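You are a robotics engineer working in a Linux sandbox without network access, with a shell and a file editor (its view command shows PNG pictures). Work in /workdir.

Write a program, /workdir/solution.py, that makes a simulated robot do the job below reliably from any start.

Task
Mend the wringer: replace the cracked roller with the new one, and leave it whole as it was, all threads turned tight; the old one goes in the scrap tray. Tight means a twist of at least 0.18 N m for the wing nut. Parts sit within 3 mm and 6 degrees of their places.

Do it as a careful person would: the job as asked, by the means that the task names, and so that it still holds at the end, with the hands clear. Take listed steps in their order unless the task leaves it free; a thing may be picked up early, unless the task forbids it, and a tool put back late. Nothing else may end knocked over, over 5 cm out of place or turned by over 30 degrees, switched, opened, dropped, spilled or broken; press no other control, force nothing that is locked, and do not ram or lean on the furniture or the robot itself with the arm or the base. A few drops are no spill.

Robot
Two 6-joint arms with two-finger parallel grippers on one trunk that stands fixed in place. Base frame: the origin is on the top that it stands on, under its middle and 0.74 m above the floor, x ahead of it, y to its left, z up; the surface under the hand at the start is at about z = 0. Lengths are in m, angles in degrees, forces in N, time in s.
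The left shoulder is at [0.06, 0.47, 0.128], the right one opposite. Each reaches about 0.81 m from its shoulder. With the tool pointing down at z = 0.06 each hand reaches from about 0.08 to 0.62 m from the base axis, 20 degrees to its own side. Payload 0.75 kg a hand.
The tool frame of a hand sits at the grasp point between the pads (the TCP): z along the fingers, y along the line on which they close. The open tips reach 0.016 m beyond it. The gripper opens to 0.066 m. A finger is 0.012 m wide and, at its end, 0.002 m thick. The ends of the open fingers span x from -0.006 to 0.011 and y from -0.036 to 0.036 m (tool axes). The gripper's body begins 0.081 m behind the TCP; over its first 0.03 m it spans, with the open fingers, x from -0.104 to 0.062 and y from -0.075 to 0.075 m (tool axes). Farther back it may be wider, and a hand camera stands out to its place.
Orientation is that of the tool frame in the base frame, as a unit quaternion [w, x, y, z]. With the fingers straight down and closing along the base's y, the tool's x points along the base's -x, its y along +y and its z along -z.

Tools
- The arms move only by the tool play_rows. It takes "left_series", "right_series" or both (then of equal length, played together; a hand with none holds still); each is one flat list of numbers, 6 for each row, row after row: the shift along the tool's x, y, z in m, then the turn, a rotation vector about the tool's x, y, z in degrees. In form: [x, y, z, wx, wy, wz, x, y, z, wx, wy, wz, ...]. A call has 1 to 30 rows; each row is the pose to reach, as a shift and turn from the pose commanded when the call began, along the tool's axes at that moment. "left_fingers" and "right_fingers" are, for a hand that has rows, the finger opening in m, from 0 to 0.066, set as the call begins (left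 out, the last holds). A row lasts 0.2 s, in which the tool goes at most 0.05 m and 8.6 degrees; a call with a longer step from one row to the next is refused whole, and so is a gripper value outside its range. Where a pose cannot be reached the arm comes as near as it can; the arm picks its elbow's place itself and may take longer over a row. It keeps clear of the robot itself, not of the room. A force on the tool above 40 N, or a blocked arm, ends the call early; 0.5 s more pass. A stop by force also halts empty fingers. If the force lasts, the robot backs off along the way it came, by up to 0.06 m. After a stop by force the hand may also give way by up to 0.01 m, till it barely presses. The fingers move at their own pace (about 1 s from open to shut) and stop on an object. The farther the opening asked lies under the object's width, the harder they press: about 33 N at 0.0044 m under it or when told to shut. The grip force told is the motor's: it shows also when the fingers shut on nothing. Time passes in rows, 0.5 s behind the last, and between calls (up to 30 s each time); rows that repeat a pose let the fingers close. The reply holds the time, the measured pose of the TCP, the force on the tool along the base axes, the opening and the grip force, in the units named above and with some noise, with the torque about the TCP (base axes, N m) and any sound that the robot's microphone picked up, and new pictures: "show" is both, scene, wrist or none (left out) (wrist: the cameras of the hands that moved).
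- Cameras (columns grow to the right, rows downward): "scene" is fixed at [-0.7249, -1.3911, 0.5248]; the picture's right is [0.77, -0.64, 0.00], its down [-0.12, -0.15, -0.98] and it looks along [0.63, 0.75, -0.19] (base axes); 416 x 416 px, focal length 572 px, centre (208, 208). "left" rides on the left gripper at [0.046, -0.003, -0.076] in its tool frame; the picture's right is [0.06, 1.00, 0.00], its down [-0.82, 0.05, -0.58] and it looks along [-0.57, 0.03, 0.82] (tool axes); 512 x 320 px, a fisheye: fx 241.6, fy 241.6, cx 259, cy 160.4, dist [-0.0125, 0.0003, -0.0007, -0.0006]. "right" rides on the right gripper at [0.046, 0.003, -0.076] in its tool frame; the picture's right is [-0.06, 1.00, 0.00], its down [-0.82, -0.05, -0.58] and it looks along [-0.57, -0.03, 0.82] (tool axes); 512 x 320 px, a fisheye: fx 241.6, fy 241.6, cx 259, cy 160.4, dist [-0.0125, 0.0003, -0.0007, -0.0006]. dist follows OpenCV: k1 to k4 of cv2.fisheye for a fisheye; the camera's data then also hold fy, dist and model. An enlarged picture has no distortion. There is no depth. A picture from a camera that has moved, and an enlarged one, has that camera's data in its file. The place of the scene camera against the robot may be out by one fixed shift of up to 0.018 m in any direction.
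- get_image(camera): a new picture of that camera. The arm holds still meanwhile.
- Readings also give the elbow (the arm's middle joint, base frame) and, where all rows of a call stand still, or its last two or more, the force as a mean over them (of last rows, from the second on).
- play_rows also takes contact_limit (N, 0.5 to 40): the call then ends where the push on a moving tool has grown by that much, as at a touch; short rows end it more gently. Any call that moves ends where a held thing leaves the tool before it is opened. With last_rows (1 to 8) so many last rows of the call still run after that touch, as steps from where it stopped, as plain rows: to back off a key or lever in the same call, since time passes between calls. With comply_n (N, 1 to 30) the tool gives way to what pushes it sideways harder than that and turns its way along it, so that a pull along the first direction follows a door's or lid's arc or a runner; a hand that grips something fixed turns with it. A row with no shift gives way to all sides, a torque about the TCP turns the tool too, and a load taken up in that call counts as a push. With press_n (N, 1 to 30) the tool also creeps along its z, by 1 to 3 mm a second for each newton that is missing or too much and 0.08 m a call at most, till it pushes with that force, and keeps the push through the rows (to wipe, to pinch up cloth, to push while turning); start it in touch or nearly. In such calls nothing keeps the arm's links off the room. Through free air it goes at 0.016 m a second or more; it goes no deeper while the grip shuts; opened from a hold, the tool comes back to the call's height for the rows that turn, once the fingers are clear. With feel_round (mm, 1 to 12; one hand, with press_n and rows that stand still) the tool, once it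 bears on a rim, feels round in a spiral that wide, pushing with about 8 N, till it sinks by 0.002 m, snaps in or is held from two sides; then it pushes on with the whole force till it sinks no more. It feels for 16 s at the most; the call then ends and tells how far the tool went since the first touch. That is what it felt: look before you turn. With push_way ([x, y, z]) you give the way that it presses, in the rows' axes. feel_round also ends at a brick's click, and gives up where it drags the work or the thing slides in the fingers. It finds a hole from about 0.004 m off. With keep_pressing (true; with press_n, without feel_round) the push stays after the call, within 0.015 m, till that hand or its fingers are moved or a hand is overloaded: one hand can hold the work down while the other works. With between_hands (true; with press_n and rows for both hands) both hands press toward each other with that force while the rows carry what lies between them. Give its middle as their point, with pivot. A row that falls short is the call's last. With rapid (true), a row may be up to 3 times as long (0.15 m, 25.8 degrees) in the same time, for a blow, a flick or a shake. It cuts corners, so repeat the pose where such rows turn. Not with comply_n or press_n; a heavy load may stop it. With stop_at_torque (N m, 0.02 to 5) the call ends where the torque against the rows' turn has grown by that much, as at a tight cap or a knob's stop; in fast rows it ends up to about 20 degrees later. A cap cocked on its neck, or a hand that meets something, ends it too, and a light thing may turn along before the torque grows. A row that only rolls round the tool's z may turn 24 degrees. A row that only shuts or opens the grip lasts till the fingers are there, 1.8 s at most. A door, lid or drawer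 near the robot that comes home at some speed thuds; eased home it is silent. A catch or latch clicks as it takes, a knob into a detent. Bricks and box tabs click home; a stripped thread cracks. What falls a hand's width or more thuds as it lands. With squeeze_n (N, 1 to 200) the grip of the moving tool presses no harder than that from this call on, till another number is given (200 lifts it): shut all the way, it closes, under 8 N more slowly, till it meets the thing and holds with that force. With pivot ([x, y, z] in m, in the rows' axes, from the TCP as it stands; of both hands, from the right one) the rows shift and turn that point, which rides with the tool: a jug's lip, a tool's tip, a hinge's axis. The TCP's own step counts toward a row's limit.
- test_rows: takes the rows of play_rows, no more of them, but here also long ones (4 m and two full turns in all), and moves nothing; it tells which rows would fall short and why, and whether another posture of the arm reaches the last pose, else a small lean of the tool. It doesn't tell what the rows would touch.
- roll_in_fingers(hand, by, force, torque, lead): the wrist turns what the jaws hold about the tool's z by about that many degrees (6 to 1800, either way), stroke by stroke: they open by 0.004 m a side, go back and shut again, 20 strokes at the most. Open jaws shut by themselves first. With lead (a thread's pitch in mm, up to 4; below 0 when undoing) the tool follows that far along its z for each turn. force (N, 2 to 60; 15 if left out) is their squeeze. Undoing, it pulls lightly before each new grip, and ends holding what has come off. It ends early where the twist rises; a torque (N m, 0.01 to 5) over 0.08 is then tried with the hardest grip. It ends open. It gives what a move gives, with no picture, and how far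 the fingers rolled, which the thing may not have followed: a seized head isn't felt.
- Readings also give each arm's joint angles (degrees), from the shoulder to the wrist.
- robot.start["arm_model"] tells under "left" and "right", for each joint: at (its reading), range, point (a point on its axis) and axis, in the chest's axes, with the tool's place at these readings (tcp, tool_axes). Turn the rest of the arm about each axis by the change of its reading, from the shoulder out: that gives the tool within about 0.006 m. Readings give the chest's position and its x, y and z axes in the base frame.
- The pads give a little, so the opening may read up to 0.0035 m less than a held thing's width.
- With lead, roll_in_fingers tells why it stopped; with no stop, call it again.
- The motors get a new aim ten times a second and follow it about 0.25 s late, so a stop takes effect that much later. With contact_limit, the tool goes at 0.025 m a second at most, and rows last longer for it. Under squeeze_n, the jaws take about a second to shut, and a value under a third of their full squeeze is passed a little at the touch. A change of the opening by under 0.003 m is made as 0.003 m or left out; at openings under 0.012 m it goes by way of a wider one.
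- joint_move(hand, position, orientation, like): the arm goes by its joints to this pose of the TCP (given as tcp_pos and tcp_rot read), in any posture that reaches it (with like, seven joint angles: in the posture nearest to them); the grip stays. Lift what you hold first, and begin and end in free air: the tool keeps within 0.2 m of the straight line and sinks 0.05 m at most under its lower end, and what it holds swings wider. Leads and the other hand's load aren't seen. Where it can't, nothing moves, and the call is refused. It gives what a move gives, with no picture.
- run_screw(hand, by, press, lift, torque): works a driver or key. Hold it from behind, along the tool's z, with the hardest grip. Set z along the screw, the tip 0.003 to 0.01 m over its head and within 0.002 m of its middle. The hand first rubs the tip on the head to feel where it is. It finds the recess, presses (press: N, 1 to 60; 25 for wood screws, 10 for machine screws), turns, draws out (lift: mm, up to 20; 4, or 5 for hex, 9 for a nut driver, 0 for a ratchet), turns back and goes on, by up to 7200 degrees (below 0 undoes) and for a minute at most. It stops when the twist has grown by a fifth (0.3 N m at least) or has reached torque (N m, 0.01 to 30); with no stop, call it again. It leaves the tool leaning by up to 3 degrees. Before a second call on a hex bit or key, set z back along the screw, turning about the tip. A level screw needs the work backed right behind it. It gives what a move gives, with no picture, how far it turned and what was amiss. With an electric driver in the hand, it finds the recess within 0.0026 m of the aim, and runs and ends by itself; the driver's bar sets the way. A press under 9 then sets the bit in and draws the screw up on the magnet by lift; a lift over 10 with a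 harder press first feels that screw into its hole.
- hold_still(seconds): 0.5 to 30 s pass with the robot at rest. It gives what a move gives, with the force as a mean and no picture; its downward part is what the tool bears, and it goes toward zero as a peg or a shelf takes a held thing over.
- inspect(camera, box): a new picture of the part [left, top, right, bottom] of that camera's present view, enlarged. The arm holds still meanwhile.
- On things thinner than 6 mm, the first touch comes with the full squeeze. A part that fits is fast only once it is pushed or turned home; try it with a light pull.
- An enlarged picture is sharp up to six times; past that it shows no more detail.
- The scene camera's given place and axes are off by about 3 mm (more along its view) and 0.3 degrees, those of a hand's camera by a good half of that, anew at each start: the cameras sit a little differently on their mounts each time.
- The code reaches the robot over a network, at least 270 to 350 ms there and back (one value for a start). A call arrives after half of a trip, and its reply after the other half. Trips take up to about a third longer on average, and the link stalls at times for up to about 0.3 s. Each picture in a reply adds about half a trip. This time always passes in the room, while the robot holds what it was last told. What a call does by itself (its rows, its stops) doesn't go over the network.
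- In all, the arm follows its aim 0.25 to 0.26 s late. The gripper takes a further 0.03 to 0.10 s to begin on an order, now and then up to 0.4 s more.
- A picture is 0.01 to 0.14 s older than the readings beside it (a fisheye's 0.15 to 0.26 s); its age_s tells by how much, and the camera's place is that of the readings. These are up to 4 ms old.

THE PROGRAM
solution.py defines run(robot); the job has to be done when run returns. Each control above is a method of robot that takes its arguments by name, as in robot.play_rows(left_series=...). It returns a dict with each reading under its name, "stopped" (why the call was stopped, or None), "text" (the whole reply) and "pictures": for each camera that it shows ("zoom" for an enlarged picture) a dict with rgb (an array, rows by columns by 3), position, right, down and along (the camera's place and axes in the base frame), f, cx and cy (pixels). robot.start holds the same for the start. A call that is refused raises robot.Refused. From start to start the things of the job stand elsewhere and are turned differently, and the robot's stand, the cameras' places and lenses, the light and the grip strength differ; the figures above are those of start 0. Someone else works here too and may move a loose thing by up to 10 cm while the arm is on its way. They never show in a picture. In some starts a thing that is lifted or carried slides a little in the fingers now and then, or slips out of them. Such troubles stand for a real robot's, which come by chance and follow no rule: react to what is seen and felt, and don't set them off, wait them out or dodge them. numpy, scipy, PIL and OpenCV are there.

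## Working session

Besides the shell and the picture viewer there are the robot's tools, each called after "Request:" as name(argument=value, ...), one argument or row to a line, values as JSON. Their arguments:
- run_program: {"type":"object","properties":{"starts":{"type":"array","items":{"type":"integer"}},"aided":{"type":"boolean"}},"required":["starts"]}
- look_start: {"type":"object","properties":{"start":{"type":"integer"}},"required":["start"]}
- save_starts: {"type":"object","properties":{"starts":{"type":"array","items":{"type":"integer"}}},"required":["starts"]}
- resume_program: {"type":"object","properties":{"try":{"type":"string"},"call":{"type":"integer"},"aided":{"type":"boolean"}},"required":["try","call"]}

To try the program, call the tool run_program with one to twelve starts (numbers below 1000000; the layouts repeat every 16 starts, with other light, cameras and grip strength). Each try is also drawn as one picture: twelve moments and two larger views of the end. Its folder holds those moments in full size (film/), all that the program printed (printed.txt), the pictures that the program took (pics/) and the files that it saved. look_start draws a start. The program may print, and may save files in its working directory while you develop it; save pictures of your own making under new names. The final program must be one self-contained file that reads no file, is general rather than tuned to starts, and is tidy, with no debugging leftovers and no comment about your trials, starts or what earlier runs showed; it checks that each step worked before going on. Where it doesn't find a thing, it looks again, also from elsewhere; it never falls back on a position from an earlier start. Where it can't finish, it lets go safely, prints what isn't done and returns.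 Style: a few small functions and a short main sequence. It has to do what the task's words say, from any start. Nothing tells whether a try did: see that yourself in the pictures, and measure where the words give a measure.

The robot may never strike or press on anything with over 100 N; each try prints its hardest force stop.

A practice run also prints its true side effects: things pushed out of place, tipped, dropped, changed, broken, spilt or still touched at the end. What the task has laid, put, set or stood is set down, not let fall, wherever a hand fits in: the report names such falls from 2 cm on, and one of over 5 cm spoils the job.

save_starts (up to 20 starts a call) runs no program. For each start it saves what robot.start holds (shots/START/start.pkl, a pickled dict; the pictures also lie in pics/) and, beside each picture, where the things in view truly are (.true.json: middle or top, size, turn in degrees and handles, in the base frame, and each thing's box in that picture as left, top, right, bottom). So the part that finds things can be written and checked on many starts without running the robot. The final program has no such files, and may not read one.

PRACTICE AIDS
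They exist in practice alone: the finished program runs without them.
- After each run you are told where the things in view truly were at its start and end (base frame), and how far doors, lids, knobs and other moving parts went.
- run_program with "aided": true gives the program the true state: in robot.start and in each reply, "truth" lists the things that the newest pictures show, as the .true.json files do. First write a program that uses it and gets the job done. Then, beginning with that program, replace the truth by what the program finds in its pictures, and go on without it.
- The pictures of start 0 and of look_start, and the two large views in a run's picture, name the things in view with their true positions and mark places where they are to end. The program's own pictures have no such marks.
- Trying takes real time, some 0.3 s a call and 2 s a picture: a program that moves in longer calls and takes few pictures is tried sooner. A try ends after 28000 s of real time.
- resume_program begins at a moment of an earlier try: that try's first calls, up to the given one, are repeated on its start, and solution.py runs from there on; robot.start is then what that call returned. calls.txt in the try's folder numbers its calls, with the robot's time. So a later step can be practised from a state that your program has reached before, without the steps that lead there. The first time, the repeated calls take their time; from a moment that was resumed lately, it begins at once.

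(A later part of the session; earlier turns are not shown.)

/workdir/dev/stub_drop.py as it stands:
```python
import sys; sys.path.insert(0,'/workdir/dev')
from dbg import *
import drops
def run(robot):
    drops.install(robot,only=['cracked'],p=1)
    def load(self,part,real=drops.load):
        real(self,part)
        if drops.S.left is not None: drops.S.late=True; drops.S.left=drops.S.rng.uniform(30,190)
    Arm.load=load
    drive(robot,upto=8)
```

Request:
run_program(
  starts=[3022,3019,3018,3016,304,305,307,308,310,311,319,317],
  aided=true,
)

```text
start 3022: the program ran to its end; ended at 1082 s after 512 calls; force stops 0; side effects: none; picture: runs/040_start3022/film.png
truly, at the start (base frame, m): new roller middle [0.2, 0.159, 0.027], turned -141.0 degrees; pressure bar middle [0.31, -0.01, 0.165], turned -90.0 degrees; sprung bearing middle [0.31, 0.121, 0.13], turned -90.0 degrees; sprung bearing middle [0.31, -0.142, 0.13], turned -90.0 degrees; wing nut middle [0.31, 0.15, 0.184], turned -90.0 degrees; wing nut middle [0.31, -0.17, 0.184], turned -90.0 degrees; cracked roller middle [0.31, -0.01, 0.102], turned -90.0 degrees; scrap top [0.36, -0.34, 0.004], turned -90.0 degrees; wringer handwheel middle [0.31, -0.04, 0.057], turned to 0.0 degrees (shut 0.0, open 360.0); roller cradle middle [0.249, 0.254, 0.021], turned 5.0 degrees; scrap tray middle [0.36, -0.34, 0.015], turned -90.0 degrees; wringer leaflet middle [0.565, -0.018, 0.133], turned -103.0 degrees
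truly, at the end (base frame, m): new roller middle [0.311, -0.008, 0.102], turned 90.0 degrees; pressure bar middle [0.391, -0.468, 0.008], turned 0.0 degrees; sprung bearing middle [0.311, 0.349, 0.026], turned -97.0 degrees; sprung bearing middle [0.193, -0.149, 0.026], turned -90.0 degrees; wing nut middle [0.249, 0.348, 0.011], turned 90.0 degrees; wing nut middle [0.151, -0.23, 0.011], turned -90.0 degrees; cracked roller middle [0.363, -0.341, 0.027], turned 0.0 degrees; scrap top [0.361, -0.34, 0.004], turned -90.0 degrees; scrap tray middle [0.361, -0.34, 0.015], turned -90.0 degrees; roller cradle middle [0.249, 0.254, 0.021], turned 5.0 degrees; wringer handwheel middle [0.31, -0.04, 0.057], turned to 0.0 degrees (shut 0.0, open 360.0)
truly, parts that move: wringer handwheel turns from 0 (shut) to 360 (open) degrees: 0 at the start, 0 to 0 on the way, 0 at the end
reached step 8 calls 512 real 1117 s cpu 90
DROP cracked roller at [  49. -332.  128.] call 369 | the cracked roller has slipped out of the fingers @ 372

start 3019: the program ran to its end; ended at 1495 s after 699 calls; force stops 0; side effects: wr scrap was pushed out of place; picture: runs/040_start3019/film.png
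truly, at the start (base frame, m): new roller middle [0.226, 0.201, 0.031], turned -33.0 degrees; pressure bar middle [0.31, -0.11, 0.165], turned -90.0 degrees; sprung bearing middle [0.31, 0.021, 0.13], turned -90.0 degrees; sprung bearing middle [0.31, -0.242, 0.13], turned -90.0 degrees; wing nut middle [0.31, 0.05, 0.184], turned -90.0 degrees; wing nut middle [0.31, -0.27, 0.184], turned -90.0 degrees; cracked roller middle [0.31, -0.11, 0.102], turned -90.0 degrees; scrap top [0.36, -0.44, 0.004], turned -90.0 degrees; wringer handwheel middle [0.31, -0.14, 0.057], turned to 0.0 degrees (shut 0.0, open 360.0); wringer leaflet middle [0.492, -0.12, 0.133], turned -91.0 degrees; roller cradle middle [0.28, 0.219, 0.021], turned 11.0 degrees
truly, at the end (base frame, m): new roller middle [0.226, 0.201, 0.031], turned -33.0 degrees; pressure bar middle [0.192, -0.107, 0.008], turned -90.0 degrees; sprung bearing middle [0.232, 0.308, 0.026], turned -90.0 degrees; sprung bearing middle [0.11, -0.151, 0.026], turned -90.0 degrees; wing nut middle [0.091, 0.171, 0.011], turned 90.0 degrees; wing nut middle [0.113, -0.231, 0.011], turned 90.0 degrees; cracked roller middle [0.554, -0.499, 0.023], turned 166.0 degrees; scrap top [0.138, -0.614, 0.004], turned 133.0 degrees; scrap tray middle [0.138, -0.614, 0.015], turned 133.0 degrees; wringer leaflet middle [0.502, -0.13, 0.133], turned -87.0 degrees; roller cradle middle [0.28, 0.219, 0.021], turned 11.0 degrees; wringer handwheel middle [0.31, -0.14, 0.057], turned to 0.0 degrees (shut 0.0, open 360.0)
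truly, parts that move: wringer handwheel turns from 0 (shut) to 360 (open) degrees: 0 at the start, 0 to 0 on the way, 0 at the end
reached step 6 calls 699 real 1487 s cpu 190
!! at call 424 | the cracked roller did not go home @ 431 | the cracked roller did not go home @ 439 | the cracked roller did not go home @ 449 | the cracked roller did not stay where it was put @ 469 | Traceback (most recent call last): | sol.Lost: the cracked roller did not stay where it was put | During handling of the above exception, another exception occurred: | Traceback (most recent call last): | sol.Trouble: the cracked roller is nowhere to be seen

start 3018: the program ran to its end; ended at 1070 s after 515 calls; force stops 0; side effects: none; picture: runs/040_start3018/film.png
truly, at the start (base frame, m): new roller middle [0.289, 0.228, 0.029], turned 122.0 degrees; pressure bar middle [0.31, -0.06, 0.165], turned -90.0 degrees; sprung bearing middle [0.31, 0.071, 0.13], turned -90.0 degrees; sprung bearing middle [0.31, -0.192, 0.13], turned -90.0 degrees; wing nut middle [0.31, 0.1, 0.184], turned -90.0 degrees; wing nut middle [0.31, -0.22, 0.184], turned -90.0 degrees; cracked roller middle [0.31, -0.06, 0.102], turned -90.0 degrees; scrap top [0.36, -0.39, 0.004], turned -90.0 degrees; wringer handwheel middle [0.31, -0.09, 0.057], turned to 0.0 degrees (shut 0.0, open 360.0); roller cradle middle [0.321, 0.277, 0.021], turned -2.0 degrees; wringer leaflet middle [0.565, -0.039, 0.133], turned -98.0 degrees; scrap tray middle [0.36, -0.39, 0.015], turned -90.0 degrees
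truly, at the end (base frame, m): new roller middle [0.309, -0.058, 0.102], turned -90.0 degrees; pressure bar middle [0.193, -0.06, 0.008], turned -90.0 degrees; sprung bearing middle [0.214, 0.179, 0.026], turned -90.0 degrees; sprung bearing middle [0.113, -0.158, 0.026], turned -90.0 degrees; wing nut middle [0.132, 0.198, 0.011], turned -90.0 degrees; wing nut middle [0.111, -0.237, 0.011], turned 90.0 degrees; cracked roller middle [0.363, -0.391, 0.027], turned -180.0 degrees; scrap top [0.361, -0.39, 0.004], turned -90.0 degrees; roller cradle middle [0.321, 0.277, 0.021], turned -2.0 degrees; scrap tray middle [0.361, -0.39, 0.015], turned -90.0 degrees; wringer handwheel middle [0.31, -0.09, 0.057], turned to 0.0 degrees (shut 0.0, open 360.0)
truly, parts that move: wringer handwheel turns from 0 (shut) to 360 (open) degrees: 0 at the start, 0 to 0 on the way, 0 at the end
reached step 8 calls 515 real 1166 s cpu 94
DROP cracked roller at [  50. -330.  143.] call 370 | the cracked roller has slipped out of the fingers @ 373

start 3016: the program ran to its end; ended at 1102 s after 530 calls; force stops 0; side effects: none; picture: runs/040_start3016/film.png
truly, at the start (base frame, m): new roller middle [0.224, 0.183, 0.031], turned -129.0 degrees; pressure bar middle [0.31, -0.06, 0.165], turned -90.0 degrees; sprung bearing middle [0.31, 0.071, 0.13], turned -90.0 degrees; sprung bearing middle [0.31, -0.192, 0.13], turned -90.0 degrees; wing nut middle [0.31, 0.1, 0.184], turned -90.0 degrees; wing nut middle [0.31, -0.22, 0.184], turned -90.0 degrees; cracked roller middle [0.31, -0.06, 0.102], turned -90.0 degrees; scrap top [0.36, -0.39, 0.004], turned -90.0 degrees; wringer handwheel middle [0.31, -0.09, 0.057], turned to 0.0 degrees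 (shut 0.0, open 360.0); roller cradle middle [0.263, 0.212, 0.021], turned -5.0 degrees; wringer leaflet middle [0.576, -0.046, 0.133], turned -96.0 degrees; scrap tray middle [0.36, -0.39, 0.015], turned -90.0 degrees
truly, at the end (base frame, m): new roller middle [0.309, -0.058, 0.102], turned -90.0 degrees; pressure bar middle [0.39, -0.518, 0.008], turned 180.0 degrees; sprung bearing middle [0.192, 0.021, 0.026], turned -90.0 degrees; sprung bearing middle [0.132, -0.238, 0.026], turned -90.0 degrees; wing nut middle [0.27, 0.377, 0.011], turned 90.0 degrees; wing nut middle [0.193, -0.256, 0.011], turned -90.0 degrees; cracked roller middle [0.366, -0.388, 0.027], turned -180.0 degrees; scrap top [0.361, -0.39, 0.004], turned -90.0 degrees; scrap tray middle [0.361, -0.39, 0.015], turned -90.0 degrees; roller cradle middle [0.263, 0.213, 0.021], turned -5.0 degrees; wringer handwheel middle [0.31, -0.09, 0.057], turned to 0.0 degrees (shut 0.0, open 360.0)
truly, parts that move: wringer handwheel turns from 0 (shut) to 360 (open) degrees: 0 at the start, 0 to 0 on the way, 0 at the end
reached step 8 calls 530 real 1171 s cpu 97
DROP cracked roller at [  48. -330.  143.] call 383 | the cracked roller has slipped out of the fingers @ 386 | the new roller cannot be made out in the hand @ 489 | the new roller cannot be made out in the hand @ 491

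start 304: the program ran to its end; ended at 1009 s after 490 calls; force stops 0; side effects: none; picture: runs/040_start304/film.png
truly, at the start (base frame, m): new roller middle [0.311, 0.174, 0.028], turned 35.0 degrees; pressure bar middle [0.31, -0.06, 0.165], turned -90.0 degrees; wing nut middle [0.31, 0.1, 0.184], turned -90.0 degrees; wing nut middle [0.31, -0.22, 0.184], turned -90.0 degrees; cracked roller middle [0.31, -0.06, 0.102], turned -90.0 degrees; scrap top [0.36, -0.39, 0.004], turned -90.0 degrees; wringer handwheel middle [0.31, -0.09, 0.057], turned to 0.0 degrees (shut 0.0, open 360.0); scrap tray middle [0.36, -0.39, 0.015], turned -90.0 degrees; wringer leaflet middle [0.587, -0.032, 0.133], turned -95.0 degrees; roller cradle middle [0.379, 0.241, 0.021], turned 1.0 degrees
truly, at the end (base frame, m): new roller middle [0.31, -0.058, 0.102], turned 90.0 degrees; pressure bar middle [0.153, -0.12, 0.008], turned -90.0 degrees; sprung bearing middle [0.13, 0.14, 0.026], turned -90.0 degrees; sprung bearing middle [0.431, -0.277, 0.026], turned -90.0 degrees; wing nut middle [0.17, 0.218, 0.011], turned -89.0 degrees; wing nut middle [0.29, -0.519, 0.011], turned 89.0 degrees; cracked roller middle [0.361, -0.389, 0.027], turned 0.0 degrees; scrap top [0.361, -0.39, 0.004], turned -90.0 degrees; scrap tray middle [0.361, -0.39, 0.015], turned -90.0 degrees; roller cradle middle [0.379, 0.241, 0.021], turned 1.0 degrees; wringer handwheel middle [0.31, -0.09, 0.057], turned to 0.0 degrees (shut 0.0, open 360.0)
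truly, parts that move: wringer handwheel turns from 0 (shut) to 360 (open) degrees: 0 at the start, 0 to 0 on the way, 0 at the end
reached step 8 calls 490 real 1053 s cpu 93
DROP cracked roller at [  49. -332.  218.] call 355 | the cracked roller has slipped out of the fingers @ 358

start 305: the program ran to its end; ended at 1088 s after 503 calls; force stops 0; side effects: none; picture: runs/040_start305/film.png
truly, at the start (base frame, m): new roller middle [0.244, 0.158, 0.023], turned -180.0 degrees; pressure bar middle [0.31, -0.06, 0.165], turned -90.0 degrees; sprung bearing middle [0.31, 0.071, 0.13], turned -90.0 degrees; sprung bearing middle [0.31, -0.192, 0.13], turned -90.0 degrees; wing nut middle [0.31, 0.1, 0.184], turned -90.0 degrees; wing nut middle [0.31, -0.22, 0.184], turned -90.0 degrees; cracked roller middle [0.31, -0.06, 0.102], turned -90.0 degrees; scrap top [0.36, -0.39, 0.004], turned -90.0 degrees; wringer handwheel middle [0.31, -0.09, 0.057], turned to 0.0 degrees (shut 0.0, open 360.0); wringer leaflet middle [0.573, -0.055, 0.133], turned -93.0 degrees; scrap tray middle [0.36, -0.39, 0.015], turned -90.0 degrees; roller cradle middle [0.35, 0.24, 0.021], turned 0.0 degrees
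truly, at the end (base frame, m): new roller middle [0.244, 0.158, 0.023], turned -180.0 degrees; pressure bar middle [0.212, -0.013, 0.122], turned -130.0 degrees; sprung bearing middle [0.31, 0.071, 0.13], turned -90.0 degrees; sprung bearing middle [0.31, -0.192, 0.13], turned -90.0 degrees; wing nut middle [0.151, 0.261, 0.011], turned -89.0 degrees; wing nut middle [0.112, -0.239, 0.011], turned 89.0 degrees; cracked roller middle [0.31, -0.06, 0.102], turned -90.0 degrees; scrap top [0.36, -0.39, 0.004], turned -90.0 degrees; scrap tray middle [0.36, -0.39, 0.015], turned -90.0 degrees; roller cradle middle [0.35, 0.24, 0.021], turned 0.0 degrees
truly, parts that move: wringer handwheel turns from 0 (shut) to 360 (open) degrees: 0 at the start, 0 to 0 on the way, 0 at the end
reached step 3 calls 503 real 1167 s cpu 145
the pressure bar has slipped out of the fingers @ 273 | Traceback (most recent call last): | sol.Lost: the pressure bar has slipped out of the fingers | During handling of the above exception, another exception occurred: | Traceback (most recent call last): | sol.Trouble: the pressure bar is nowhere to be seen

start 307: the program ran to its end; ended at 1085 s after 510 calls; force stops 0; side effects: none; picture: runs/040_start307/film.png
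truly, at the start (base frame, m): new roller middle [0.259, 0.102, 0.023], turned -157.0 degrees; pressure bar middle [0.31, -0.11, 0.165], turned -90.0 degrees; sprung bearing middle [0.31, 0.021, 0.13], turned -90.0 degrees; wing nut middle [0.31, 0.05, 0.184], turned -90.0 degrees; wing nut middle [0.31, -0.27, 0.184], turned -90.0 degrees; cracked roller middle [0.31, -0.11, 0.102], turned -90.0 degrees; scrap top [0.36, -0.44, 0.004], turned -90.0 degrees; wringer handwheel middle [0.31, -0.14, 0.057], turned to 0.0 degrees (shut 0.0, open 360.0); wringer leaflet middle [0.583, -0.108, 0.133], turned -88.0 degrees; roller cradle middle [0.291, 0.218, 0.021], turned 21.0 degrees; scrap tray middle [0.36, -0.44, 0.015], turned -90.0 degrees
truly, at the end (base frame, m): new roller middle [0.309, -0.108, 0.102], turned -90.0 degrees; pressure bar middle [0.374, -0.57, 0.008], turned 0.0 degrees; sprung bearing middle [0.192, -0.032, 0.026], turned 90.0 degrees; sprung bearing middle [0.134, -0.247, 0.026], turned -90.0 degrees; wing nut middle [0.111, 0.148, 0.011], turned -89.0 degrees; wing nut middle [0.192, -0.269, 0.011], turned -90.0 degrees; cracked roller middle [0.363, -0.437, 0.027], turned -180.0 degrees; scrap top [0.359, -0.44, 0.004], turned -90.0 degrees; scrap tray middle [0.359, -0.44, 0.015], turned -90.0 degrees; roller cradle middle [0.291, 0.218, 0.021], turned 21.0 degrees; wringer handwheel middle [0.31, -0.14, 0.057], turned to 0.0 degrees (shut 0.0, open 360.0)
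truly, parts that move: wringer handwheel turns from 0 (shut) to 360 (open) degrees: 0 at the start, 0 to 0 on the way, 0 at the end
reached step 8 calls 510 real 1146 s cpu 97
DROP cracked roller at [  53. -334.  223.] call 367 | the cracked roller has slipped out of the fingers @ 370

start 308: the program ran to its end; ended at 1030 s after 503 calls; force stops 0; side effects: none; picture: runs/040_start308/film.png
truly, at the start (base frame, m): new roller middle [0.14, 0.133, 0.023], turned 45.0 degrees; pressure bar middle [0.26, -0.01, 0.165], turned -90.0 degrees; sprung bearing middle [0.26, 0.122, 0.13], turned -90.0 degrees; sprung bearing middle [0.26, -0.142, 0.13], turned -90.0 degrees; wing nut middle [0.26, 0.15, 0.184], turned -90.0 degrees; wing nut middle [0.26, -0.17, 0.184], turned -90.0 degrees; cracked roller middle [0.26, -0.01, 0.102], turned -90.0 degrees; scrap top [0.31, -0.34, 0.004], turned -90.0 degrees; wringer handwheel middle [0.26, -0.04, 0.057], turned to 0.0 degrees (shut 0.0, open 360.0); wringer leaflet middle [0.508, 0.092, 0.133], turned -79.0 degrees; scrap tray middle [0.31, -0.34, 0.015], turned -90.0 degrees; roller cradle middle [0.195, 0.255, 0.021], turned 15.0 degrees
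truly, at the end (base frame, m): new roller middle [0.26, -0.008, 0.102], turned -90.0 degrees; pressure bar middle [0.403, -0.466, 0.008], turned 180.0 degrees; sprung bearing middle [0.318, 0.386, 0.026], turned -90.0 degrees; sprung bearing middle [0.144, -0.147, 0.026], turned -89.0 degrees; wing nut middle [0.102, -0.228, 0.011], turned 89.0 degrees; cracked roller middle [0.315, -0.338, 0.027], turned 180.0 degrees; scrap top [0.311, -0.34, 0.004], turned -90.0 degrees; scrap tray middle [0.311, -0.34, 0.015], turned -90.0 degrees; roller cradle middle [0.195, 0.255, 0.021], turned 15.0 degrees; wringer handwheel middle [0.26, -0.04, 0.057], turned to 0.0 degrees (shut 0.0, open 360.0); wringer leaflet middle [0.508, 0.092, 0.133], turned -79.0 degrees
truly, parts that move: wringer handwheel turns from 0 (shut) to 360 (open) degrees: 0 at the start, 0 to 0 on the way, 0 at the end
reached step 8 calls 503 real 1097 s cpu 90
DROP cracked roller at [  51. -331.  163.] call 362 | the cracked roller has slipped out of the fingers @ 365

start 310: the program ran to its end; ended at 1042 s after 504 calls; force stops 0; side effects: none; picture: runs/040_start310/film.png
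truly, at the start (base frame, m): new roller middle [0.228, 0.06, 0.023], turned 83.0 degrees; pressure bar middle [0.31, -0.06, 0.165], turned -90.0 degrees; wing nut middle [0.31, 0.1, 0.184], turned -90.0 degrees; wing nut middle [0.31, -0.22, 0.184], turned -90.0 degrees; cracked roller middle [0.31, -0.06, 0.102], turned -90.0 degrees; scrap top [0.36, -0.39, 0.004], turned -90.0 degrees; wringer handwheel middle [0.31, -0.09, 0.057], turned to 0.0 degrees (shut 0.0, open 360.0); roller cradle middle [0.35, 0.24, 0.021], turned 0.0 degrees; scrap tray middle [0.36, -0.39, 0.015], turned -90.0 degrees; wringer leaflet middle [0.586, -0.103, 0.133], turned -95.0 degrees
truly, at the end (base frame, m): new roller middle [0.311, -0.061, 0.102], turned 90.0 degrees; pressure bar middle [0.111, -0.14, 0.008], turned -90.0 degrees; sprung bearing middle [0.151, 0.138, 0.026], turned -91.0 degrees; sprung bearing middle [0.192, -0.179, 0.026], turned -90.0 degrees; wing nut middle [0.151, 0.221, 0.011], turned -90.0 degrees; wing nut middle [0.191, -0.259, 0.011], turned -90.0 degrees; cracked roller middle [0.363, -0.388, 0.027], turned -180.0 degrees; scrap top [0.361, -0.39, 0.004], turned -90.0 degrees; scrap tray middle [0.361, -0.39, 0.015], turned -90.0 degrees; roller cradle middle [0.35, 0.24, 0.021], turned 0.0 degrees; wringer handwheel middle [0.31, -0.09, 0.057], turned to 0.0 degrees (shut 0.0, open 360.0)
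truly, parts that move: wringer handwheel turns from 0 (shut) to 360 (open) degrees: 0 at the start, 0 to 0 on the way, 0 at the end
reached step 8 calls 504 real 1111 s cpu 93
DROP cracked roller at [  50. -330.  222.] call 375 | the cracked roller has slipped out of the fingers @ 378

start 311: the program ran to its end; ended at 1084 s after 525 calls; force stops 0; side effects: none; picture: runs/040_start311/film.png
truly, at the start (base frame, m): new roller middle [0.154, 0.143, 0.023], turned 25.0 degrees; pressure bar middle [0.31, -0.06, 0.165], turned -90.0 degrees; wing nut middle [0.31, 0.1, 0.184], turned -90.0 degrees; wing nut middle [0.31, -0.22, 0.184], turned -90.0 degrees; cracked roller middle [0.31, -0.06, 0.102], turned -90.0 degrees; scrap top [0.36, -0.39, 0.004], turned -90.0 degrees; wringer handwheel middle [0.31, -0.09, 0.057], turned to 0.0 degrees (shut 0.0, open 360.0); scrap tray middle [0.36, -0.39, 0.015], turned -90.0 degrees; roller cradle middle [0.295, 0.236, 0.021], turned -14.0 degrees; wringer leaflet middle [0.59, -0.027, 0.133], turned -95.0 degrees
truly, at the end (base frame, m): new roller middle [0.31, -0.059, 0.102], turned -90.0 degrees; pressure bar middle [0.194, -0.1, 0.008], turned -90.0 degrees; sprung bearing middle [0.274, 0.34, 0.026], turned -90.0 degrees; sprung bearing middle [0.43, -0.278, 0.026], turned -89.0 degrees; wing nut middle [0.093, 0.218, 0.011], turned -90.0 degrees; wing nut middle [0.293, -0.516, 0.011], turned 89.0 degrees; cracked roller middle [0.361, -0.39, 0.027], turned -180.0 degrees; scrap top [0.36, -0.39, 0.004], turned -90.0 degrees; scrap tray middle [0.36, -0.39, 0.015], turned -90.0 degrees; roller cradle middle [0.295, 0.236, 0.021], turned -14.0 degrees; wringer handwheel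 middle [0.31, -0.09, 0.057], turned to 0.0 degrees (shut 0.0, open 360.0)
truly, parts that move: wringer handwheel turns from 0 (shut) to 360 (open) degrees: 0 at the start, 0 to 0 on the way, 0 at the end
reached step 8 calls 525 real 1137 s cpu 93
DROP cracked roller at [  49. -331.  218.] call 379 | the cracked roller has slipped out of the fingers @ 382

start 319: the program ran to its end; ended at 1045 s after 511 calls; force stops 0; side effects: none; picture: runs/040_start319/film.png
truly, at the start (base frame, m): new roller middle [0.137, 0.283, 0.031], turned 33.0 degrees; pressure bar middle [0.26, 0.09, 0.165], turned -90.0 degrees; sprung bearing middle [0.26, -0.042, 0.13], turned -90.0 degrees; wing nut middle [0.26, 0.25, 0.184], turned -90.0 degrees; wing nut middle [0.26, -0.07, 0.184], turned -90.0 degrees; cracked roller middle [0.26, 0.09, 0.102], turned -90.0 degrees; scrap top [0.31, -0.24, 0.004], turned -90.0 degrees; roller cradle middle [0.199, 0.312, 0.021], turned 2.0 degrees; scrap tray middle [0.31, -0.24, 0.015], turned -90.0 degrees
truly, at the end (base frame, m): new roller middle [0.261, 0.092, 0.102], turned -90.0 degrees; pressure bar middle [0.399, 0.444, 0.008], turned 1.0 degrees; sprung bearing middle [0.4, 0.348, 0.026], turned -90.0 degrees; sprung bearing middle [0.141, -0.127, 0.026], turned -90.0 degrees; wing nut middle [0.143, 0.17, 0.011], turned -90.0 degrees; wing nut middle [0.083, -0.187, 0.011], turned 88.0 degrees; cracked roller middle [0.31, -0.239, 0.027], turned 0.0 degrees; scrap top [0.309, -0.24, 0.004], turned -90.0 degrees; roller cradle middle [0.199, 0.312, 0.021], turned 2.0 degrees; scrap tray middle [0.309, -0.24, 0.015], turned -90.0 degrees; wringer handwheel middle [0.26, 0.06, 0.057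], turned to 0.0 degrees (shut 0.0, open 360.0); wringer leaflet middle [0.482, 0.083, 0.133], turned -91.0 degrees
truly, parts that move: wringer handwheel turns from 0 (shut) to 360 (open) degrees: 0 at the start, 0 to 0 on the way, 0 at the end
reached step 8 calls 511 real 1095 s cpu 95
DROP cracked roller at [  49. -334.  181.] call 364 | the cracked roller has slipped out of the fingers @ 367

start 317: the program ran to its end; ended at 1052 s after 497 calls; force stops 0; side effects: none; picture: runs/040_start317/film.png
truly, at the start (base frame, m): new roller middle [0.268, 0.16, 0.023], turned 4.0 degrees; pressure bar middle [0.31, -0.06, 0.165], turned -90.0 degrees; sprung bearing middle [0.31, 0.071, 0.13], turned -90.0 degrees; sprung bearing middle [0.31, -0.192, 0.13], turned -90.0 degrees; wing nut middle [0.31, 0.1, 0.184], turned -90.0 degrees; wing nut middle [0.31, -0.22, 0.184], turned -90.0 degrees; cracked roller middle [0.31, -0.06, 0.102], turned -90.0 degrees; scrap top [0.36, -0.39, 0.004], turned -90.0 degrees; wringer handwheel middle [0.31, -0.09, 0.057], turned to 0.0 degrees (shut 0.0, open 360.0); wringer leaflet middle [0.528, -0.101, 0.133], turned -95.0 degrees; roller cradle middle [0.336, 0.234, 0.021], turned -7.0 degrees; scrap tray middle [0.36, -0.39, 0.015], turned -90.0 degrees
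truly, at the end (base frame, m): new roller middle [0.31, -0.059, 0.102], turned -90.0 degrees; pressure bar middle [0.192, -0.099, 0.008], turned -90.0 degrees; sprung bearing middle [0.292, 0.318, 0.026], turned -91.0 degrees; sprung bearing middle [0.112, -0.158, 0.026], turned -90.0 degrees; wing nut middle [0.111, 0.236, 0.011], turned -89.0 degrees; wing nut middle [0.113, -0.239, 0.011], turned 90.0 degrees; cracked roller middle [0.361, -0.391, 0.027], turned -180.0 degrees; scrap top [0.359, -0.39, 0.004], turned -90.0 degrees; scrap tray middle [0.359, -0.39, 0.015], turned -90.0 degrees; roller cradle middle [0.336, 0.234, 0.021], turned -7.0 degrees; wringer handwheel middle [0.31, -0.09, 0.057], turned to 0.0 degrees (shut 0.0, open 360.0); wringer leaflet middle [0.528, -0.101, 0.133], turned -95.0 degrees
truly, parts that move: wringer handwheel turns from 0 (shut) to 360 (open) degrees: 0 at the start, 0 to 0 on the way, 0 at the end
reached step 8 calls 497 real 1092 s cpu 89
DROP cracked roller at [  48. -333.  163.] call 365 | the cracked roller has slipped out of the fingers @ 368
```

```bash
cd /workdir && cp solution.py dev/stub_drop.py && cp dev/old/final37.py solution.py && echo restored
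```

```text
restored
```

```bash
cd /workdir && for s in 3022 3018 304 307 308 310 317; do echo "-- $s"; sed -n '/set down new roller/,/checkpoint 8/p' runs/040_start$s/detail.txt | grep -v " cal \|checkpoint" | sed 's/  */ /g' | cut -c1-90 | tail -9; done
```

```text
-- 3022
 fit new roller [-0.06 -0.54 -0.02 0.05 -0. 0. ] 0.71 41
 centre [ 0.34 -2.56 102.92] [ 4.2 -11. -0.5]
 before [ 0.13 -1.55 102.92] 503
 fit new roller [-0.08 -0.12 -0.03 0.02 -0. -0.02] 0.73 44
 centre [ 0.05 -1.67 102.89] [ 3.6 -11.3 -2.1]
 before [ -0.36 -0.46 102.67] 505
 fit new roller [ 0.03 0.43 0.01 -0.01 -0. -0.02] 0.73 44
 centre [ -0.34 -0.04 102.68] [ 3.6 -10.9 -1.9]
 fit new roller [ 0.81 1.73 -0.2 0.12 -0. 0.11] 0.95 98
-- 3018
 fit new roller [ 0.25 -0.37 0.01 -0.05 0. 0.08] 0.77 47
 centre [ -0.19 -3.52 102.86] [ 5.8 -14.8 -0.3]
 before [ -0.58 -2.12 102.96] 506
 fit new roller [-0.12 0.19 -0.04 -0.01 0. 0.01] 0.71 51
 centre [ -0.71 -1.93 102.92] [ 6.9 -14.2 -0.2]
 before [ -1.1 -0.33 102.71] 508
 fit new roller [ 0.12 0.29 0.01 0.03 -0. -0.05] 0.74 53
 centre [ -0.98 -0.05 102.72] [ 6.1 -13.6 -0.7]
 fit new roller [ 0.27 1.02 -0.14 0.18 -0. 0.09] 0.96 178
-- 304
 set down new roller [ 0.17 -0.25 0.91 -0.3 -0.36 0.21] stretch 590 tilt 11
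 before [ 0.17 -0.25 103.01] 481
 fit new roller [-0.56 -0.68 -0.1 0.12 0. -0.03] 0.76 49
 centre [ -0.39 -0.92 102.91] [ 1.9 -3.5 -4.9]
 before [ -0.58 -0.52 102.91] 483
 fit new roller [ 0.04 0.02 -0.01 0.02 -0. 0.04] 0.72 57
 centre [ -0.55 -0.5 102.9 ] [-0.1 -2. -6.2]
 fit new roller [ 0.62 1.79 0.66 0.09 0. -0.05] 0.99 188
-- 307
 fit new roller [ 0.06 0.02 0.01 -0.08 0. 0.08] 0.79 61
 centre [ -0.51 -2.49 103. ] [ 5.2 -13.4 -2.8]
 before [ -0.49 -0.89 103.11] 501
 fit new roller [-0.17 -0.17 -0.05 0.05 0. -0.03] 0.75 63
 centre [ -0.66 -1.06 103.06] [ 4.5 -13.4 -3.1]
 before [ -0.85 0.33 103.06] 503
 fit new roller [ 0.12 -0.14 -0.03 -0.01 0. 0.04] 0.77 62
 centre [ -0.73 0.19 103.03] [ 5.2 -14.5 -4. ]
 fit new roller [-0.07 0.2 -0.15 0.1 -0. -0.21] 0.89 118
-- 308
 fit new roller [-0.1 -0.56 -0.04 0.08 0. -0. ] 0.78 36
 centre [ 0.2 -2.43 103.42] [ 4.2 -10.3 -2.9]
 before [ -0.58 -0.64 103.31] 494
 fit new roller [ 0.07 -0.22 -0.03 0.06 0. 0.02] 0.72 40
 centre [ -0.51 -0.86 103.28] [ 4.6 -11.6 -3.5]
 before [ -0.62 -0.56 103.29] 496
 fit new roller [-0.03 0.35 -0.02 -0.01 0. 0.04] 0.72 39
 centre [ -0.65 -0.21 103.27] [ 3.2 -9.7 -3.8]
 fit new roller [ 0.34 1.62 -1.1 0.18 0. -0.06] 1.00 168
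-- 310
 set down new roller [ 0.21 0.66 1.17 -0.47 -0.29 -0.06] stretch 488 tilt 9
 before [ 0.31 1.09 103.28] 495
 fit new roller [-0.23 -0.17 -0.03 -0.03 0. 0.06] 0.86 57
 centre [ 0.08 0.92 103.25] [ 3.1 4.2 -2.8]
 before [ -0.02 0.92 103.25] 497
 fit new roller [ 0.08 -0.29 0.01 0.02 0. -0. ] 0.85 59
 centre [ 0.06 0.62 103.25] [ 2.8 5.2 -2. ]
 fit new roller [ 0.48 -0.09 -0.38 -0.04 0. 0.03] 0.98 174
-- 317
 set down new roller [ 0. 0.3 0.53 -0.25 -0.17 -0.11] stretch 575 tilt 14
 before [ -0.08 0.29 102.54] 490
 fit new roller [ 0.05 -0.97 0.01 0.05 -0. 0.06] 0.72 65
 centre [ -0.04 -0.68 102.55] [ 0.1 0.4 -4.9]
 fit new roller [-0.5 0.81 -0.21 0.05 -0. -0.07] 0.97 176
```

```bash
cd /workdir && sed -n '/^## 6/,$p' runs/040_start3019/detail.txt | grep -v " cal \|   lower\|     try\|File \|^    [a-z~^]" | sed 's/  */ /g' | cut -c1-135 | grep -v "travel .* 14" | head -70
```

```text
## 6 scrapping the cracked roller
 fit pressure bar [ 0. -0. 0. 0. 0. 0.] 0.00 0
 fit thing [ 1.18 0.15 0.04 -0.01 -0. 0.24] 0.90 120
 fit thing [0. 0. 0. 0. 0. 0.] 0.00 0
 fit new roller [-0. 0. 0. 0. -0. 0.] 0.00 0
 fit pressure bar [-0.54 0.41 0.01 -0. 0. -0.17] 0.94 53
 fit thing [-0.25 0.2 0.05 -0.01 -0.01 -0.2 ] 0.83 155
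 fit thing [0. 0. 0. 0. 0. 0.] 0.00 0
 fit new roller [-0. 0. 0. 0. -0. 0.] 0.00 0
 search scrap tray 198.21510000000004 [ 51.2 -330.96 -1.21] [ 0. -0. 1.] -89.97846742480733
 plan cracked roller right False 6 26 tilt 0 [0. 1. 3.] [-23. 23.]
 shut cracked roller [-0.63 -1.22 -2.55 -0.29 0.32 -0.05] 43.5 [-0.4 0.9 -1. ]
 fit cracked roller [-0.08 0.14 0.89 3.05 0.02 -0.07] 0.97 239
DROP cracked roller at [ 52. -332. 110.] call 422
the right hand was stopped on its way
!! at call 424
 search scrap tray 2 [ 51.2 -330.96 -1.21] [ 0. -0. 1.] -89.97846742480733
 fit cracked roller [ -0.76 0.62 -15.48 0.07 1.53 0.41] 0.52 217 0.07 0.09 0.01 0.10 0.07 0.42 0.20 0.20 0.19
 set down cracked roller [-0.09 -0.98 28.02 0.24 -0.24 -0.49] stretch 349 tilt 2
the cracked roller did not go home
!! at call 431
 search scrap tray 2.033328490331769 [ 182.18 -376.39 -0.32] [-0. -0. 1.] 76.10997080044069
 fit cracked roller [-0.57 -0.03 -0.14 0.49 2.12 0.14] 0.40 215 0.40 0.39 0.38 0.39 0.03 0.38 0.37 0.15 0.04
 set down cracked roller [ 5.19 -0.6 27.03 0.04 -1.56 -0.32] stretch 468 tilt 2
the cracked roller did not go home
!! at call 439
 fit cracked roller [ 3.44 0.8 -0.48 0.19 -11.79 -0.14] 0.34 214 0.20 0.34 0.04 0.33 0.04 0.07 0.24 0.02 0.28
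 set down cracked roller [ 2.79 0.92 17.46 0.04 -0.62 0.14] stretch 298 tilt 2
the cracked roller did not go home
!! at call 449
 search scrap tray 2 [ 182.18 -376.39 -0.32] [-0. -0. 1.] 76.10997080044069
 fit cracked roller [ 4.66 -1.26 1.86 -5.26 -20.84 -0.24] 0.23 194 0.04 0.03 0.04 0.03 0.23 0.01 0.02 0.00 0.02
 set down cracked roller [ 4.87 0.25 -3.13 -0.04 -0.97 0.09] stretch 468 tilt 2
 fit cracked roller [ 0.04 0.25 -0.02 0. 0. 1.55] 0.00 170
the cracked roller did not stay where it was put
!! at call 469
 fit pressure bar [0. 0. 0. 0. 0. 0.] 0.00 0
 fit thing [-0.15 -3.3 -0.02 0. 0. -1.26] 0.25 12
 fit scrap tray [-0.04 0. -0. 0. 0. -0.04] 0.00 128
 fit thing [0. 0. 0. 0. 0. 0.] 0.00 0
 fit new roller [-0. 0. 0. 0. -0. 0.] 0.00 0
 fit pressure bar [0. 0. 0. 0. 0. 0.] 0.00 0
 fit thing [ 0.18 -4.38 -0.05 0.01 0. -1.02] 0.11 105
 fit scrap tray [ 0.02 -0.08 0. 0. -0. -0.07] 0.00 146
 fit thing [0. 0. 0. 0. 0. 0.] 0.00 0
 fit new roller [-0. 0. 0. 0. -0. 0.] 0.00 0
 search cracked roller 2 [ 186.98 -376.15 23.55] [-0.02 -0. 1. ] -103.79774894002195
 fit pressure bar [0. 0. 0. 0. 0. 0.] 0.00 0
 fit thing [ 0. 0. 0. 0. 0. -0.] 0.00 0
 fit scrap tray [-0.06 -0.11 -0. 0. 0. -0.03] 0.00 163
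 fit thing [0. 0. 0. 0. 0. 0.] 0.00 0
 fit new roller [-0. 0. 0. 0. -0. 0.] 0.00 0
 fit pressure bar [ 0.47 0.27 0. -0. -0. 0.28] 0.55 11
 fit thing [-0.15 -3.66 -0.05 0.01 0. -1.15] 0.23 40
 fit scrap tray [-0.16 -0.01 -0. 0. 0. 0.01] 0.00 232
 fit thing [0. 0. 0. 0. 0. 0.] 0.00 0
 fit new roller [-0. 0. 0. 0. -0. 0.] 0.00 0
 search cracked roller 2 [ 186.98 -376.15 23.55] [-0.02 -0. 1. ] -103.79774894002195
 fit pressure bar [ 0. 0. -0. 0. 0. 0.] 0.00 0
 fit thing [ 0.07 0.82 -0. 0. -0. -0.35] 0.02 112
 fit scrap tray [ 0.15 -0.06 0. -0. -0. 0.01] 0.00 229
 fit thing [0. 0. 0. 0. 0. 0.] 0.00 0
 fit new roller [-0. 0. 0. 0. -0. 0.] 0.00 0
 fit pressure bar [-1.05 -0.9 0.03 -0. 0. -0.41] 0.98 59
 fit thing [-1.47 -7.72 0.01 0.01 0. 1.25] 0.20 185
 fit scrap tray [ 0.03 0.01 0. -0. -0. 0.02] 0.00 87
 fit thing [-1.25 -1.44 -0.06 -0. 0. -0.65] 0.97 29
 fit new roller [-0. 0. 0. 0. -0. 0.] 0.00 0
 search cracked roller 2 [ 186.98 -376.15 23.55] [-0.02 -0. 1. ] -103.79774894002195
 fit pressure bar [ 0. 0. 0. 0. 0. -0.] 0.00 0
```

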